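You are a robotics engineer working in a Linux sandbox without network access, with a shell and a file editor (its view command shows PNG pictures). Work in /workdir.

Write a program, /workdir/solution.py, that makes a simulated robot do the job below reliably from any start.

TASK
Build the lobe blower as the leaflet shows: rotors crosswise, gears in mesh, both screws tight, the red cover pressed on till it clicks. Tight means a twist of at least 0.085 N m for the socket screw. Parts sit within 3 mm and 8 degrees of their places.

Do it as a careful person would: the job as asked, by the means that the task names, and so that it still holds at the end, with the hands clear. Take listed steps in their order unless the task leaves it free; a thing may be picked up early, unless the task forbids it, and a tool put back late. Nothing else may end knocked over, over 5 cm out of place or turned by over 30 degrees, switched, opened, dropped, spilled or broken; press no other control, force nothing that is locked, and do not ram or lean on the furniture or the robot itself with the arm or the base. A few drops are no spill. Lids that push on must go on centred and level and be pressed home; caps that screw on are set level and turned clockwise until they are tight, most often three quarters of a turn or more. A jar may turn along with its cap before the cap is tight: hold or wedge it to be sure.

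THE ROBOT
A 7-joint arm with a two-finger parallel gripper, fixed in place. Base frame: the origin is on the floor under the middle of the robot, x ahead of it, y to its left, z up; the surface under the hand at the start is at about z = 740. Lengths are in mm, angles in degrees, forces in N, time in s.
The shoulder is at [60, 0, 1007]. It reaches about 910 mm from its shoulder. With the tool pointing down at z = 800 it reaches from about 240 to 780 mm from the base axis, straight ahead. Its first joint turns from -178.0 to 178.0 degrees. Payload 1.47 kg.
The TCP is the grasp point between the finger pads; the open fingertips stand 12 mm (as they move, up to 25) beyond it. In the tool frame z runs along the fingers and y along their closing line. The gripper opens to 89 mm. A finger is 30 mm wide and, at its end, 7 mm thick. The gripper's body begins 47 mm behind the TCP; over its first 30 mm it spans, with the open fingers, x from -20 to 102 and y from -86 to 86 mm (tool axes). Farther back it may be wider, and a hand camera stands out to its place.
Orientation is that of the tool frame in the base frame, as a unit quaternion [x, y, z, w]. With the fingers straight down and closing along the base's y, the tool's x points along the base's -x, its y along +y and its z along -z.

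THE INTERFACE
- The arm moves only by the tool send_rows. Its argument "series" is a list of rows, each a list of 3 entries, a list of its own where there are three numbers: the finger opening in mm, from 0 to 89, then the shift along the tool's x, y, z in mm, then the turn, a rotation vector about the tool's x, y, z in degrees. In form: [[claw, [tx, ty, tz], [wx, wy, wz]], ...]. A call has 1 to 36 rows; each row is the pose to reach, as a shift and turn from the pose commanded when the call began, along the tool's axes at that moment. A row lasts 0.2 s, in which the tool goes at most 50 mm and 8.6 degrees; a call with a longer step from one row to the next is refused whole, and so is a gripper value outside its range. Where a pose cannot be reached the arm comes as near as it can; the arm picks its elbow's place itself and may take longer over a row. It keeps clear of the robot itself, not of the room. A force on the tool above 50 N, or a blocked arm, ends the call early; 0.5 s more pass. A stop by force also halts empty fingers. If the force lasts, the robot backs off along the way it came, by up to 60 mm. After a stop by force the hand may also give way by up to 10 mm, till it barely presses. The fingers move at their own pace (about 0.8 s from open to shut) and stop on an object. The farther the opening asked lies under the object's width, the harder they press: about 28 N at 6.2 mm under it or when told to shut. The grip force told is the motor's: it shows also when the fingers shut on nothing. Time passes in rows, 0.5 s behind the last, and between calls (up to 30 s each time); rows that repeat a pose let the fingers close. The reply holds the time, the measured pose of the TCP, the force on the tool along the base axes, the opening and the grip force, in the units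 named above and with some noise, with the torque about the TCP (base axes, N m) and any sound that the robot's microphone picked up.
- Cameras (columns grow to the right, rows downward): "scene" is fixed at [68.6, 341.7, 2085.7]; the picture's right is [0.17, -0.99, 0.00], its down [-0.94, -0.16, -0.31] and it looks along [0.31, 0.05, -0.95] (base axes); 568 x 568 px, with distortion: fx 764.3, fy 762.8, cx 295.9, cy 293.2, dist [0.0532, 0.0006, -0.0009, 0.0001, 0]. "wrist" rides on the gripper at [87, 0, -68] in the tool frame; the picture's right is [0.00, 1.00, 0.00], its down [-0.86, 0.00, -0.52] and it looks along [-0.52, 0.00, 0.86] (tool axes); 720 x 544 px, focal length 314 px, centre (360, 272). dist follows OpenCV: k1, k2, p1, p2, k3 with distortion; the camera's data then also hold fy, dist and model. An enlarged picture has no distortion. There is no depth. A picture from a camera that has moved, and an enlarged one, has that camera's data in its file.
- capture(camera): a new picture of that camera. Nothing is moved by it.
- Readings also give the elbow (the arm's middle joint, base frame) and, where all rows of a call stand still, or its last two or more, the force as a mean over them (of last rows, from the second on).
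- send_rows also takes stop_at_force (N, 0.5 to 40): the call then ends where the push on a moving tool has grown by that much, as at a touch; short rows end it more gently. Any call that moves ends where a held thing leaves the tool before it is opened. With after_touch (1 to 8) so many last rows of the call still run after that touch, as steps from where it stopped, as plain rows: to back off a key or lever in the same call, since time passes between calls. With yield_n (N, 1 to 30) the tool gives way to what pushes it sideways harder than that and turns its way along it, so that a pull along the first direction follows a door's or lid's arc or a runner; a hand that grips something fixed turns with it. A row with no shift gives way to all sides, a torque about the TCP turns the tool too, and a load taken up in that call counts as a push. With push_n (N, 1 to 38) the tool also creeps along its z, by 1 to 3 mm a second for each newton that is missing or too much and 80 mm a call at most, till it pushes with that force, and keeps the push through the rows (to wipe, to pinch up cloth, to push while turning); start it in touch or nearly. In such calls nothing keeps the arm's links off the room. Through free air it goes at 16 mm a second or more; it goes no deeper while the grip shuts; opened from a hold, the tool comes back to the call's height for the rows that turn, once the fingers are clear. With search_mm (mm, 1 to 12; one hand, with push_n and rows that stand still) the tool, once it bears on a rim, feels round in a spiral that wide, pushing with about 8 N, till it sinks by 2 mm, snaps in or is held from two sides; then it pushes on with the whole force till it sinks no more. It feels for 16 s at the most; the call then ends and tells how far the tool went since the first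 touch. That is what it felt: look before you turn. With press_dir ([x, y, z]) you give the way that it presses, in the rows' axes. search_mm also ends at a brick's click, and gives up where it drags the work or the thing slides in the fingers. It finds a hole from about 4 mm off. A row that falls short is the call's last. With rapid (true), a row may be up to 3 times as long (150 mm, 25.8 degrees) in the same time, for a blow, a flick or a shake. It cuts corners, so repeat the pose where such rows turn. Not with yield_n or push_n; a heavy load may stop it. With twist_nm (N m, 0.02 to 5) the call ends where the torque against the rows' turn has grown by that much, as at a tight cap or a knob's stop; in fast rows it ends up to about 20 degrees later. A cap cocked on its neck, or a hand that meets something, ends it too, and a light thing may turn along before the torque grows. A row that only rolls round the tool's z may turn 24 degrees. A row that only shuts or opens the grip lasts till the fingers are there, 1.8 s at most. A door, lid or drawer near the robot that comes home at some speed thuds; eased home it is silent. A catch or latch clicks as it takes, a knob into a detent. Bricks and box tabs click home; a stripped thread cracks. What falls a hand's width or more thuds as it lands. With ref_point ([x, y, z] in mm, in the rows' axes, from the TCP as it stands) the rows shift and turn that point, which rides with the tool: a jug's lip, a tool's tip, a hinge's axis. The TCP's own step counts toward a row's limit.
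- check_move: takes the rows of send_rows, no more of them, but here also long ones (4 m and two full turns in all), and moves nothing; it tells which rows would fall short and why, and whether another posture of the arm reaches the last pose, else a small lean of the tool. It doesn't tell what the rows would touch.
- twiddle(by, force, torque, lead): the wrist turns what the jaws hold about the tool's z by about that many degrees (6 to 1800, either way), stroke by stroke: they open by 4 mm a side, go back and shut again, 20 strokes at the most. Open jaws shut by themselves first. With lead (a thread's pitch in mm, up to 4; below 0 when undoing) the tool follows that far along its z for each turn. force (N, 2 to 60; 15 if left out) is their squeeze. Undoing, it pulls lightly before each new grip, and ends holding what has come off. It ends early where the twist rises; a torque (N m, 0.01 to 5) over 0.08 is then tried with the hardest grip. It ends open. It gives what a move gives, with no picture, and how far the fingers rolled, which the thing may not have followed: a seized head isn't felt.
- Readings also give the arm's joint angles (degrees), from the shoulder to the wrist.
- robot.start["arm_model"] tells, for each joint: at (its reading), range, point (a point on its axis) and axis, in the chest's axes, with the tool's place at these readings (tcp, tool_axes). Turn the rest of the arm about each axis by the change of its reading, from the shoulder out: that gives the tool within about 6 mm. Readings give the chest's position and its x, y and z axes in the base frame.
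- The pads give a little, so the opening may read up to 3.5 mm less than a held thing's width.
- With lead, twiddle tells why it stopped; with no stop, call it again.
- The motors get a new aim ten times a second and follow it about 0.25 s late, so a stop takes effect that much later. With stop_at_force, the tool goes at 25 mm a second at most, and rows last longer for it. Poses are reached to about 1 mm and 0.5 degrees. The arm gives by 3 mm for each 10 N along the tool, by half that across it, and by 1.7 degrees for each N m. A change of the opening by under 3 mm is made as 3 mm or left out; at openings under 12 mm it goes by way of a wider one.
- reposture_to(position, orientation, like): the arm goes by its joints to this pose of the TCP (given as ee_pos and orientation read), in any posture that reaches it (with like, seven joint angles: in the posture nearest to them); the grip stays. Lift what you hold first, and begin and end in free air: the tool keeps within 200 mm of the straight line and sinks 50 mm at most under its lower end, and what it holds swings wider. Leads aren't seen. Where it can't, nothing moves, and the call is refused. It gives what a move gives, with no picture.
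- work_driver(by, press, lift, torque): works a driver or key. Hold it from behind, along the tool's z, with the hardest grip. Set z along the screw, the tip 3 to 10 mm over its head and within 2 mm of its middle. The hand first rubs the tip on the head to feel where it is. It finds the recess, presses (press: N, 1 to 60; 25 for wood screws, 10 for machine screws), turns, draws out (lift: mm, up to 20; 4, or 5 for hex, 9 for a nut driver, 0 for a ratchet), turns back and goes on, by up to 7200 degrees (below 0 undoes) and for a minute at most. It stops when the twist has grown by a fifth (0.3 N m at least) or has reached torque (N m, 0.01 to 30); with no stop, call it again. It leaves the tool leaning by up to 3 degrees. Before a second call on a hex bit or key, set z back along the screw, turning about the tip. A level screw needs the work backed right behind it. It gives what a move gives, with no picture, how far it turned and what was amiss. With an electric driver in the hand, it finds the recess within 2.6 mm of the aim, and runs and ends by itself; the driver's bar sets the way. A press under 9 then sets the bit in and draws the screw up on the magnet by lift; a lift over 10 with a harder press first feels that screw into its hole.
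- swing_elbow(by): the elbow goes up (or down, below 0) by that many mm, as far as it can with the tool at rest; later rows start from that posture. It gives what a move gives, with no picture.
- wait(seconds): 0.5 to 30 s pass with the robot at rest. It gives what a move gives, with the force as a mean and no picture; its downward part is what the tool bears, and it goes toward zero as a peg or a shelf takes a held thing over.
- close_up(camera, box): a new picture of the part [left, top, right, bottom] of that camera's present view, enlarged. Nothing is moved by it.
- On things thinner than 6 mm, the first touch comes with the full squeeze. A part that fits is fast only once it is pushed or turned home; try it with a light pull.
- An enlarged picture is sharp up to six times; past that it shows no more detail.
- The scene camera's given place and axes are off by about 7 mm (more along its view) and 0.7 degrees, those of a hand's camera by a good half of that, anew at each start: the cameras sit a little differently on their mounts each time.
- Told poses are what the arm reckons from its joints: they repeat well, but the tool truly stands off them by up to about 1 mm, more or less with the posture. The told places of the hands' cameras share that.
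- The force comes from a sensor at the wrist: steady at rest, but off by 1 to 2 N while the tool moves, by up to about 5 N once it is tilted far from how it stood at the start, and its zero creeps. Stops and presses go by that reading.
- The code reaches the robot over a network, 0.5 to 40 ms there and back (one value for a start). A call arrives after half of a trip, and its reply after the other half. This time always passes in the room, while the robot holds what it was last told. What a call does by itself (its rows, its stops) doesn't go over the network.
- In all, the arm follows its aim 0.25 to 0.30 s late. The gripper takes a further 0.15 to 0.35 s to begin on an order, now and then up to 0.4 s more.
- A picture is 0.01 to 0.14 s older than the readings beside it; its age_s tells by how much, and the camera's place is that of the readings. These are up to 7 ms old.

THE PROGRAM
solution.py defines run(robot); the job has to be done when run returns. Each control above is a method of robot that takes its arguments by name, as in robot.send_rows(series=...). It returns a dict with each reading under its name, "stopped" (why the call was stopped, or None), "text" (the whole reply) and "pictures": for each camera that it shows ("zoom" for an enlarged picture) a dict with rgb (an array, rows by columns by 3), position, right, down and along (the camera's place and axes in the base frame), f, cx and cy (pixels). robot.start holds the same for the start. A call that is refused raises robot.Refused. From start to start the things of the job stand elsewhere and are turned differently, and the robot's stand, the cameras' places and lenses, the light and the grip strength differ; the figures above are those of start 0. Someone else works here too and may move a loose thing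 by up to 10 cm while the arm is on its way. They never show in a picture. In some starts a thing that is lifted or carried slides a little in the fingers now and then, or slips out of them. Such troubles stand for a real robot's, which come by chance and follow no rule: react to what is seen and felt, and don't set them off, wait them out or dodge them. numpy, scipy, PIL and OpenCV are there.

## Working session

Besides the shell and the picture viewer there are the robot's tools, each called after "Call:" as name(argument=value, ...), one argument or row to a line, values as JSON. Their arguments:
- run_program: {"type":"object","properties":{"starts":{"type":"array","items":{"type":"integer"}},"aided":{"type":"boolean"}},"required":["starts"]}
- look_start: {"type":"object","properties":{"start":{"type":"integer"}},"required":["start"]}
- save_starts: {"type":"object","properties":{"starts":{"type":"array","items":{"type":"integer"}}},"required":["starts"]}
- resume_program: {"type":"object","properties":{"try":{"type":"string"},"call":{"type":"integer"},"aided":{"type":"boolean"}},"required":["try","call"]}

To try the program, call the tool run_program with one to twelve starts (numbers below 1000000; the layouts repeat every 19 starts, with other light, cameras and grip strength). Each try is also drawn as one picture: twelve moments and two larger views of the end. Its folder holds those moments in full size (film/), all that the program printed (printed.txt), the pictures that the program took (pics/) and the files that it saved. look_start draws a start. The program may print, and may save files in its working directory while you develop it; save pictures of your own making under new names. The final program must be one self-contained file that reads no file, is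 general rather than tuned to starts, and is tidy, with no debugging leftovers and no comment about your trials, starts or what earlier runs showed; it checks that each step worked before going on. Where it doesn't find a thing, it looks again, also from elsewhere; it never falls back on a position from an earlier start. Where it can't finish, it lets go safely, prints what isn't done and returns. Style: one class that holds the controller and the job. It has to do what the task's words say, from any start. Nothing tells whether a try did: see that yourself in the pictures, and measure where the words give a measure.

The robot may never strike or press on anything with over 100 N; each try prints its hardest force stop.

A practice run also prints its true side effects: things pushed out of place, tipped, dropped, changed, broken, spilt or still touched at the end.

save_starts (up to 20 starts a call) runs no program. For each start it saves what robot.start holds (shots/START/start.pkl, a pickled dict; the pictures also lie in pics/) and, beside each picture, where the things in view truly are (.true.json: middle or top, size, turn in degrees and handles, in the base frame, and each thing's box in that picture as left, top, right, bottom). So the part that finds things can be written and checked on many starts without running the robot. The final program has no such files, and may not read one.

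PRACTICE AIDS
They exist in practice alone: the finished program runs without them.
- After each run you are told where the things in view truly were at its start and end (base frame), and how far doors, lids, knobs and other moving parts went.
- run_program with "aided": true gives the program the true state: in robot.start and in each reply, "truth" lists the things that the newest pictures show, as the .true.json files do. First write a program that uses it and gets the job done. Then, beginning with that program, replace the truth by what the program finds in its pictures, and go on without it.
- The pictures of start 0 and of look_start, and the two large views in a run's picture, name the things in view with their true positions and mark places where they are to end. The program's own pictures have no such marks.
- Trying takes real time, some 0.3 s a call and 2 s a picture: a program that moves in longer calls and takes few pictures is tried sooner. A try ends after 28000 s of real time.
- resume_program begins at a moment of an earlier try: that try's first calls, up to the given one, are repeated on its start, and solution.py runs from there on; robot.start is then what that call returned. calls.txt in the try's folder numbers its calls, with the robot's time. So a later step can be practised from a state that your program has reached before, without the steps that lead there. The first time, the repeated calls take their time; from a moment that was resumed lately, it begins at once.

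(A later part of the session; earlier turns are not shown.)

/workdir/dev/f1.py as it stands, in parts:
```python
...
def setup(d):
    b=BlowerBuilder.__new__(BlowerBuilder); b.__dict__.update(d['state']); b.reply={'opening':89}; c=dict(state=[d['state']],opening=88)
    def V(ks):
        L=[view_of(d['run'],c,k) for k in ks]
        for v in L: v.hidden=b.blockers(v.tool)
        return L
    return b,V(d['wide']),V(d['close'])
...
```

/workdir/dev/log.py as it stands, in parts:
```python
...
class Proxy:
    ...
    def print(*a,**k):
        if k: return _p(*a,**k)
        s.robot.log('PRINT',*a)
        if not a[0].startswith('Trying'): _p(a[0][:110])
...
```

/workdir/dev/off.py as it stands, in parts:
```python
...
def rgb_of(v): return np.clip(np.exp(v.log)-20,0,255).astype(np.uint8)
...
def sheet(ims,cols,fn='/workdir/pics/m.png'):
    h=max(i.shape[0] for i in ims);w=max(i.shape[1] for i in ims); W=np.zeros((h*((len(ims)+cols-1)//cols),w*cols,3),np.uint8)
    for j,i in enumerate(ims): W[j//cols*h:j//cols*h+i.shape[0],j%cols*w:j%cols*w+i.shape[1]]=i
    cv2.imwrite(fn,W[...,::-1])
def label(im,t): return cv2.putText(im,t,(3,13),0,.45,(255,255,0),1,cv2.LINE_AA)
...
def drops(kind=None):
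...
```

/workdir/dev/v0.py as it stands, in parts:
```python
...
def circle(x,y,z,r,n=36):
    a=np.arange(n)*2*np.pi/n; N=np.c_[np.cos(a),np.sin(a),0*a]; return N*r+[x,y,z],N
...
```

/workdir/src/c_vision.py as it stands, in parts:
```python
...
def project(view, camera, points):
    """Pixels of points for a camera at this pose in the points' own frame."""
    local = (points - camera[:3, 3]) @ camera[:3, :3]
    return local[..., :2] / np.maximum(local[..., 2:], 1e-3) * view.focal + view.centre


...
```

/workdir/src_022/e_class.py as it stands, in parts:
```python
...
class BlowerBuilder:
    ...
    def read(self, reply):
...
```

```bash
cd /workdir; (timeout 560 python3 dev/f1.py rotor cover > /tmp/a.txt 2>&1 &  timeout 560 python3 dev/f1.py key casing "head plate" > /tmp/b.txt 2>&1; wait); sort /tmp/a.txt /tmp/b.txt
```

```text
casing 0 true tilt 90 rank 0 merit 0.84/0.19 | 90L:11.5(0.98) 90:10.5(0.98) 90:10.5(0.98) 90:10.5(0.98) | err [-0.1  0.1  0.2] cpu 5 8
casing 13 true tilt 8 rank 0 merit 0.79/0.27 | 7:13.1(0.98) 7:13.0(0.98) 7:13.0(0.98) 2L:2.8(0.51) | err [-0.6  0.9 -0.2] cpu 7 8
casing 3 true tilt 26 rank 0 merit 0.74/0.24 | 26:11.9(0.93) 26:11.9(0.93) 26:11.9(0.93) 90L:-3.5(0.22) | err [ 0.3 -0.7 -0. ] cpu 7 8
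casing 4 true tilt 90 rank 0 merit 0.95/0.20 | 90L:11.2(0.95) 90:10.2(0.95) 90:10.2(0.95) 90:10.2(0.95) | err [-0.1  0.3 -0.5] cpu 4 7
casing 5 true tilt 26 rank 0 merit 0.76/0.25 | 26:11.6(0.94) 26:11.6(0.94) 36:-0.9(0.41) 1L:-3.3(0.26) | err [0.4 0.1 0.3] cpu 4 8
casing 7 true tilt 0 rank 0 merit 0.77/0.29 | 0L:14.6(0.99) 0:13.4(0.99) 0:13.4(0.99) 0:13.4(0.99) | err [ 0.3  0.1 -0.2] cpu 9 8
casing 8 true tilt 0 rank 0 merit 0.67/0.23 | 0L:13.3(0.94) 0:12.0(0.93) 0:11.9(0.93) 0:11.8(0.93) | err [-0.4 -0.5  0.2] cpu 8 9
cover 0 true tilt 23 rank 0 merit 0.82/0.00 | 23:7.3(0.95) 23:7.3(0.95) 23:7.3(0.95) 157:2.2(0.56) | err [-0.1 -0.2  0.3] cpu 4 8
cover 12 true tilt 90 rank 0 merit 0.62/0.00 | 89L:8.7(0.97) 91:7.9(0.97) 89:7.9(0.97) 89:7.9(0.97) | err [0.5 0.1 0.3] cpu 5 7
cover 2 true tilt 90 rank 0 merit 0.82/0.00 | 90L:9.0(0.98) 90:8.2(0.98) 90:8.2(0.98) 90:8.2(0.98) | err [-0.1  0.8  0.3] cpu 6 7
cover 3 true tilt 0 rank 0 merit 0.78/0.00 | 0L:7.7(0.90) 1:6.6(0.88) 1:6.3(0.86) 1:6.3(0.85) | err [ 0.5  0.2 -0.6] cpu 4 8
cover 4 true tilt 90 rank 0 merit 0.86/0.00 | 90L:7.9(0.91) 90:7.1(0.91) 90:7.1(0.91) 90:7.1(0.91) | err [-0.2  0.7  0. ] cpu 4 7
cover 5 true tilt 90 rank 0 merit 0.91/0.00 | 90L:9.0(0.99) 90:8.3(0.99) 90:8.3(0.99) 90:8.3(0.99) | err [-0.1  0.2  0.7] cpu 4 8
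cover 7 true tilt 0 rank 0 merit 0.86/0.00 | 0L:8.1(0.93) 0:7.5(0.93) 0:7.5(0.93) 0:7.5(0.93) | err [ 0.4  0.6 -0.5] cpu 4 8
cover 8 true tilt 0 rank 0 merit 0.90/0.00 | 1L:7.5(0.88) 1:6.6(0.88) 1:6.6(0.88) 1:6.5(0.87) | err [-0. -0.  0.] cpu 4 8
head plate 0 true tilt 0 rank 0 merit 0.79/0.34 | 0L:10.0(0.83) 0:8.8(0.83) 0:8.8(0.83) 0:8.8(0.83) | err [ 0.  -0.1  0.5] cpu 11 9
head plate 12 true tilt 167 rank 0 merit 0.74/0.41 | 167:11.3(0.90) 167:11.3(0.90) 13:5.0(0.67) 13:5.0(0.67) | err [-0.1 -0.3 -0.4] cpu 10 8
head plate 13 true tilt 0 rank 0 merit 0.86/0.33 | 0L:10.7(0.86) 0:9.3(0.85) 0:9.3(0.85) 0:9.3(0.85) | err [-0.3  1.1 -0.1] cpu 10 8
head plate 2 true tilt 0 rank 0 merit 0.84/0.37 | 0L:12.0(0.91) 0:10.9(0.91) 0:10.9(0.91) 0:10.9(0.91) | err [ 0.6  0.4 -0.3] cpu 9 9
head plate 3 true tilt 9 rank 0 merit 0.84/0.29 | 9:11.4(0.93) 9:11.4(0.93) 171:4.9(0.64) 171:4.8(0.64) | err [ 0.2 -0.4 -0.5] cpu 11 10
head plate 4 true tilt 32 rank 0 merit 0.62/0.29 | 31:9.3(0.84) 31:9.3(0.84) 149:2.6(0.55) 149:2.6(0.55) | err [ 0.2 -0.2 -0.1] cpu 11 9
head plate 5 true tilt 0 rank 0 merit 0.83/0.31 | 0L:13.6(0.99) 0:12.4(0.99) 0:12.4(0.99) | err [-0.1 -0.1  0.2] cpu 10 9
head plate 7 true tilt 17 rank 0 merit 0.55/0.34 | 17:7.5(0.77) 17:7.5(0.77) 17:7.5(0.77) 163:1.6(0.51) | err [ 0.4  0.1 -0.7] cpu 10 9
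head plate 8 true tilt 9 rank 0 merit 0.87/0.31 | 9:11.0(0.92) 9:11.0(0.92) 174L:1.4(0.46) 0L:-0.9(0.36) | err [ 0.1 -0.4 -0.5] cpu 11 9
key 0 true tilt None rank 4 merit 0.03/0.51 | 9:-3.8(0.21) 91:-4.0(0.21) 0L:-4.1(0.07) 86:-4.7(0.10) | err [-76.9 -52.1  95.2] cpu 12 10
key 1 true tilt None rank 0 merit 0.29/0.19 | 90L:7.9(0.72) 90:7.0(0.73) 90:7.0(0.73) 90:7.0(0.73) | err [11.2 -6.5 -5.6] cpu 6 14
key 12 true tilt None rank 0 merit 0.41/0.24 | 89L:6.4(0.67) 90:5.6(0.68) 90:5.6(0.68) 90:5.6(0.68) | err [-5.8 -2.2 -4. ] cpu 9 14
key 13 true tilt None rank 0 merit 0.45/0.26 | 91:4.5(0.67) 91:4.5(0.66) 89L:1.3(0.48) 95:1.1(0.52) | err [-3.  19.7 -5.7] cpu 8 14
key 2 true tilt None rank 2 merit 0.17/0.30 | 0L:-4.8(0.14) 0L:-5.9(0.08) 2:-6.5(0.07) 5:-6.7(0.08) | err [  0.8  -3.8 105. ] cpu 3 20
key 3 true tilt None rank 0 merit 0.47/0.14 | 125:5.3(0.73) 125:5.3(0.73) 111:1.9(0.56) 111:1.9(0.56) | err [ 10.6 -20.    2. ] cpu 9 13
key 4 true tilt None rank 0 merit 0.58/0.10 | 89L:6.7(0.68) 89:5.6(0.68) 89:5.6(0.68) 89:5.6(0.68) | err [  8.2 -10.1  20.1] cpu 7 23
key 5 true tilt None rank 0 merit 0.40/0.16 | 89:4.3(0.63) 89:4.3(0.63) 89:4.3(0.63) 89L:3.9(0.56) | err [  4.9 -10.   -1.7] cpu 10 14
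key 7 true tilt None rank 0 merit 0.33/0.19 | 88L:1.6(0.48) 179L:-3.2(0.27) 162:-4.8(0.26) 166:-4.9(0.25) | err [-9.   2.1 -3.1] cpu 5 13
key 8 true tilt None rank 0 merit 0.44/0.22 | 88L:7.2(0.70) 89:6.1(0.71) 89:6.1(0.71) 89:6.0(0.70) | err [-20.2  -6.9  -4.8] cpu 8 14
rotor 0 true tilt 90 rank 0 merit 0.46/0.27 | 91:0.9(0.49) 95:-1.0(0.40) 90L:-1.4(0.33) 20:-2.0(0.37) | err [-0.4 -1.  -0.9] cpu 11 10
rotor 1 true tilt 90 rank 0 merit 0.58/0.27 | 90L:5.1(0.63) 90:4.2(0.63) 90:4.1(0.63) 90:4.0(0.63) | err [ 0.3 -0.1  0.3] cpu 11 10
rotor 12 true tilt 90 rank 1 merit 0.43/0.46 | 91L:4.9(0.62) 91:3.6(0.61) 90L:0.3(0.50) 1L:-1.4(0.34) | err [ 0.5 -0.5  0.2] cpu 11 14
rotor 13 true tilt 79 rank 0 merit 0.49/0.40 | 90L:-1.8(0.29) 1L:-2.7(0.29) 116:-3.8(0.27) | err [  3.1  -1.8 -13.6] cpu 11 10
rotor 2 true tilt 90 rank 0 merit 0.60/0.46 | 91L:6.8(0.71) 91:5.9(0.72) 91:5.9(0.72) 19:-2.6(0.34) | err [0.7 0.4 0.1] cpu 10 14
rotor 3 true tilt 90 rank 0 merit 0.49/0.42 | 90L:4.8(0.61) 91:3.5(0.60) 91:3.4(0.59) 91:3.3(0.59) | err [ 0.9 -0.  -0.8] cpu 11 9
rotor 4 true tilt 90 rank 0 merit 0.62/0.41 | 90L:7.3(0.72) 91:5.7(0.70) 91:5.7(0.70) 91:5.5(0.69) | err [-0.6 -0.3 -0.7] cpu 10 10
rotor 5 true tilt 90 rank None merit 0.00/0.61 |  | err  cpu 12 0
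rotor 7 true tilt 90 rank 0 merit 0.60/0.35 | 90L:6.9(0.70) 90:5.8(0.70) 90:5.8(0.70) 90:5.7(0.69) | err [-0.3  0.7 -0. ] cpu 9 10
rotor 8 true tilt 90 rank 0 merit 0.44/0.38 | 91L:5.1(0.63) 1L:-4.6(0.21) | err [-0.2  0.4 -0.3] cpu 11 10
```

View /workdir/pics/f_dowel.png

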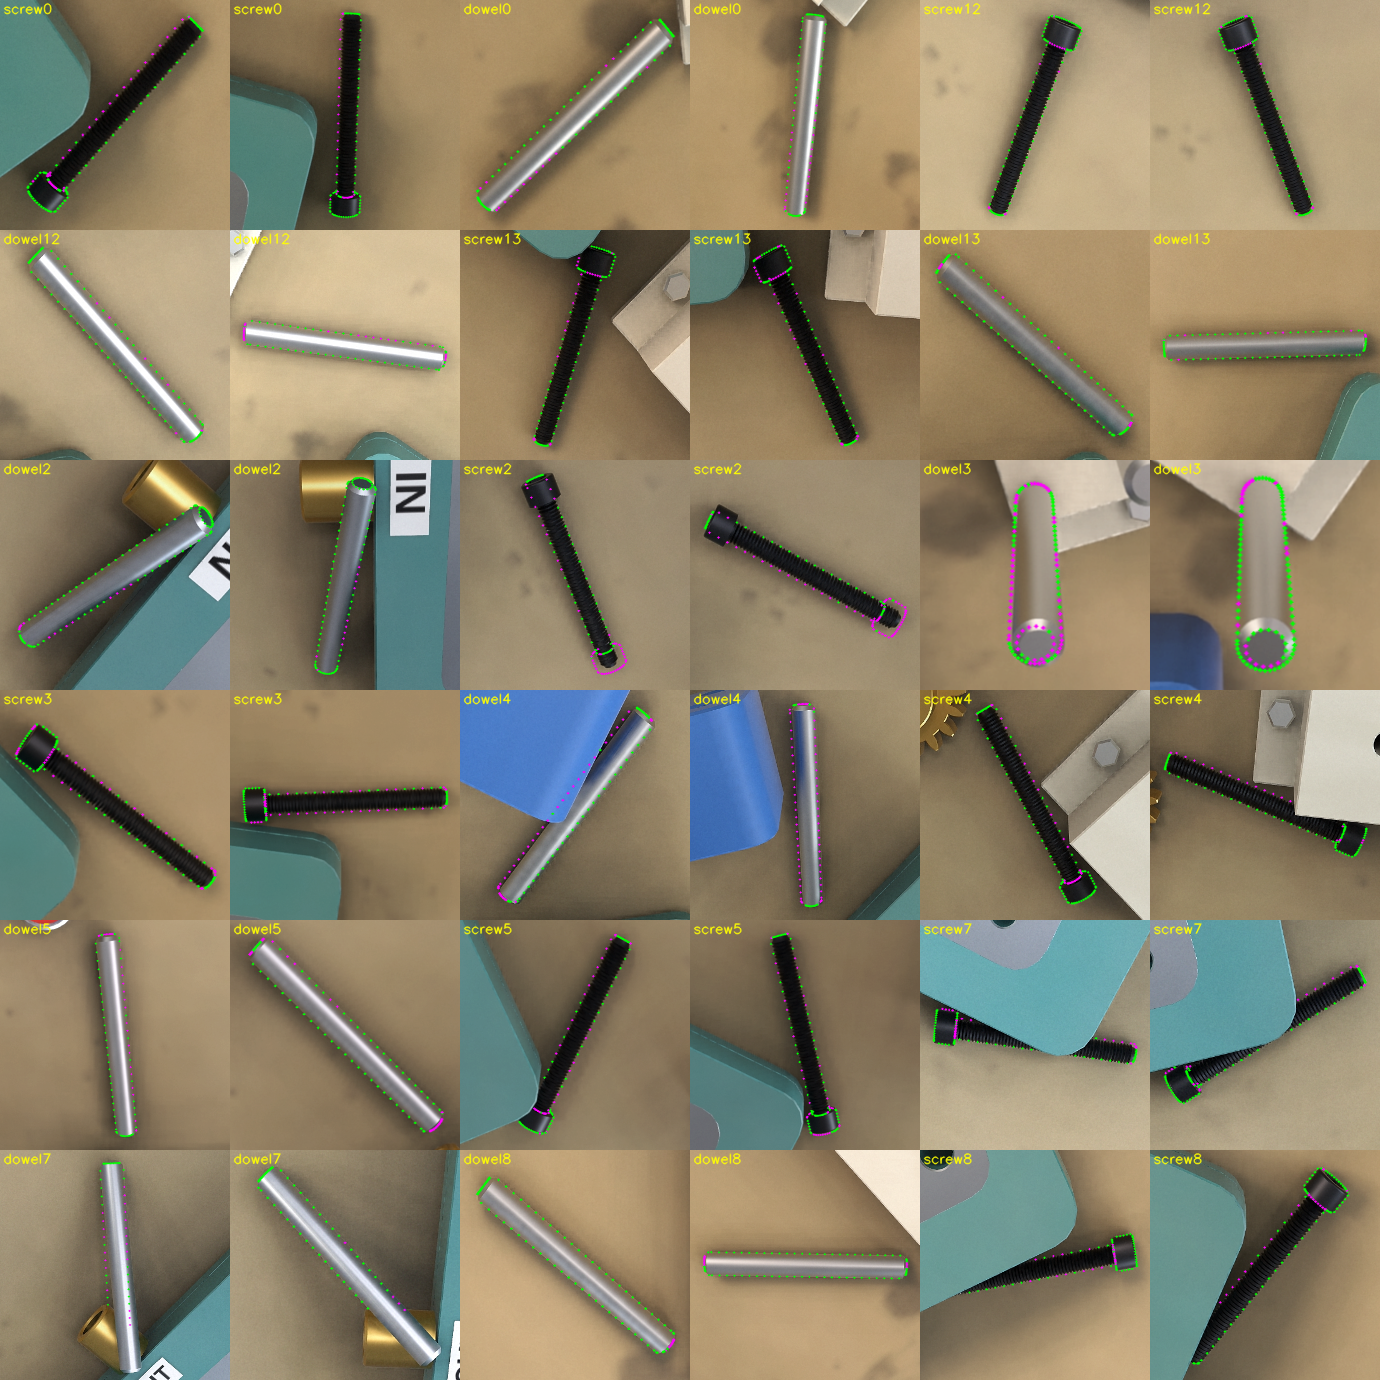

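View /workdir/pics/f_rotor.png

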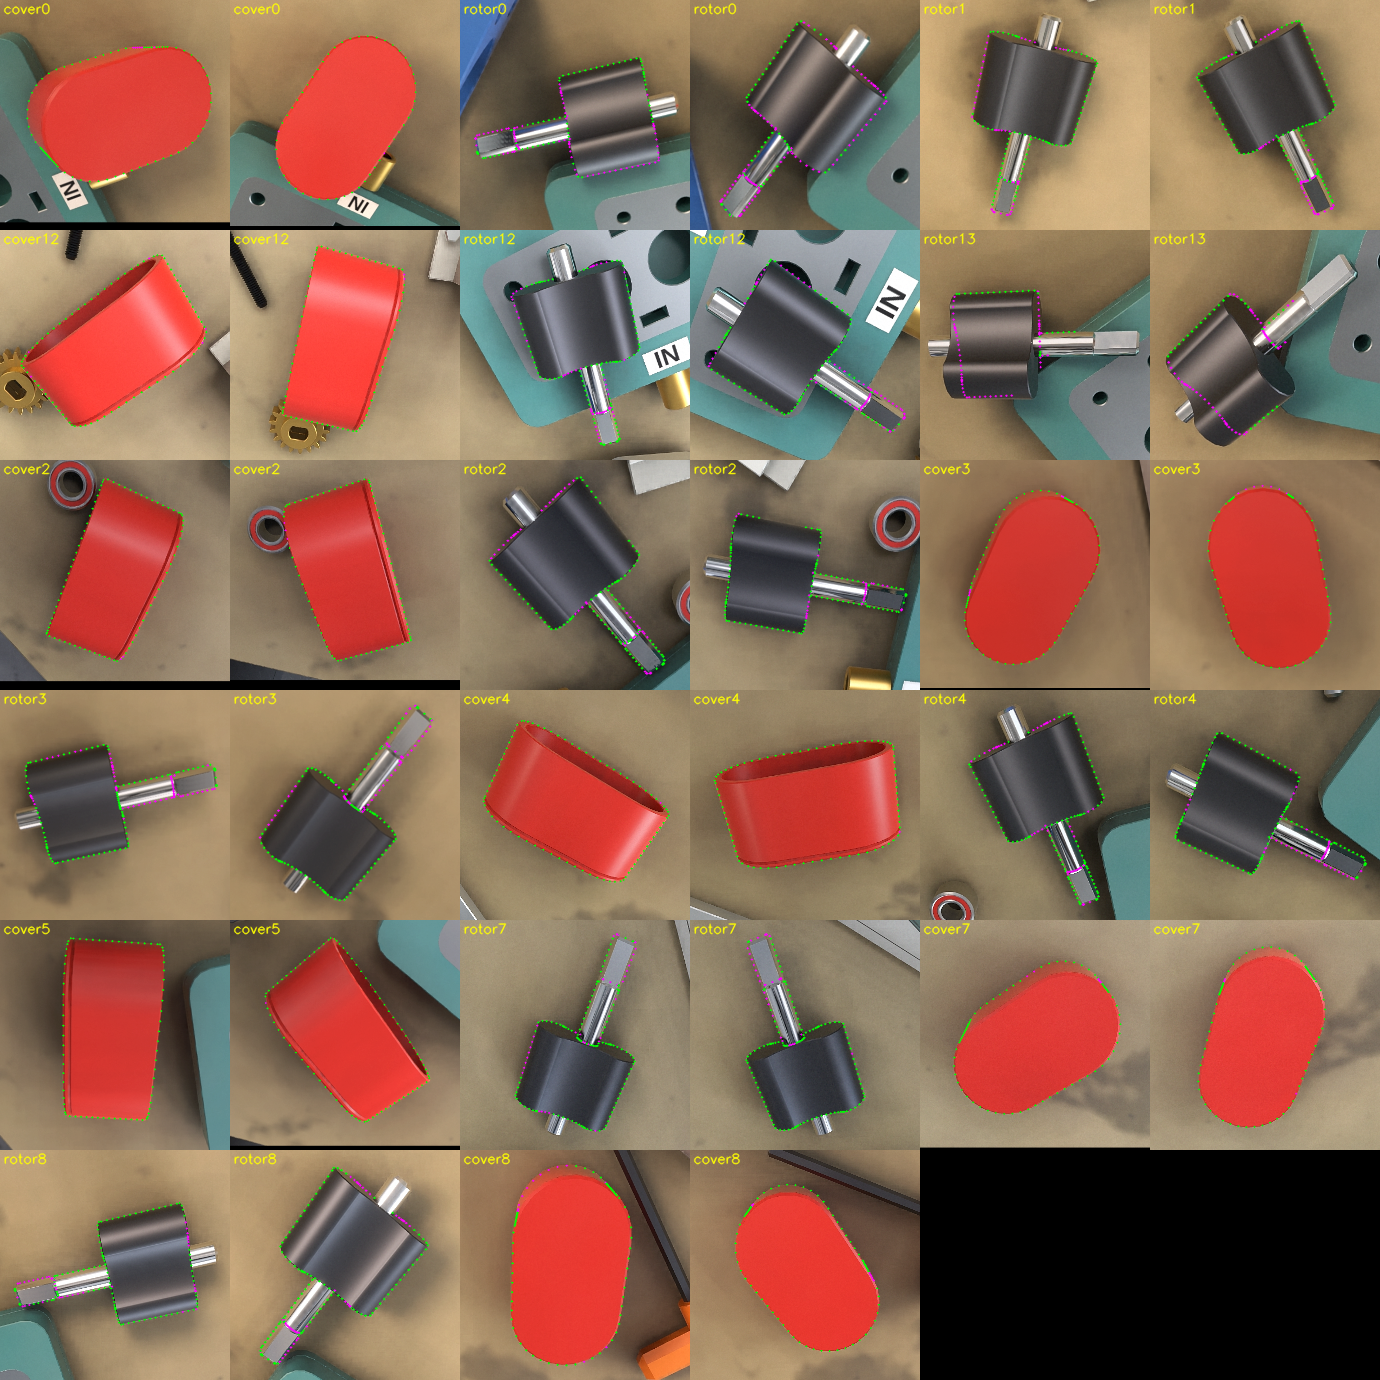

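```bash
cd /workdir; python3 - <<'E'
__name__='x'
exec(open('dev/f1.py').read()); ims=[]
for k,r in [('key','0'),('key','2'),('key','7'),('key','13'),('bearing','13'),('bearing','4')]:
    d=[d for d in drops([k]) if d['run']=='023_start'+r][0]; b,W,C=setup(d)
    for v in (W[0],W[1],C[0],C[1]):
        im=rgb_of(v).copy(); uv=project(v,v.tool@b.eye,d['centre']); cv2.circle(im,tuple(uv.astype(int)),25,(255,0,0),1); ims.append(label(cv2.resize(im,(330,250),interpolation=cv2.INTER_AREA),k+r))
sheet(ims,4); print('ok')
E
```

```text
ok
```

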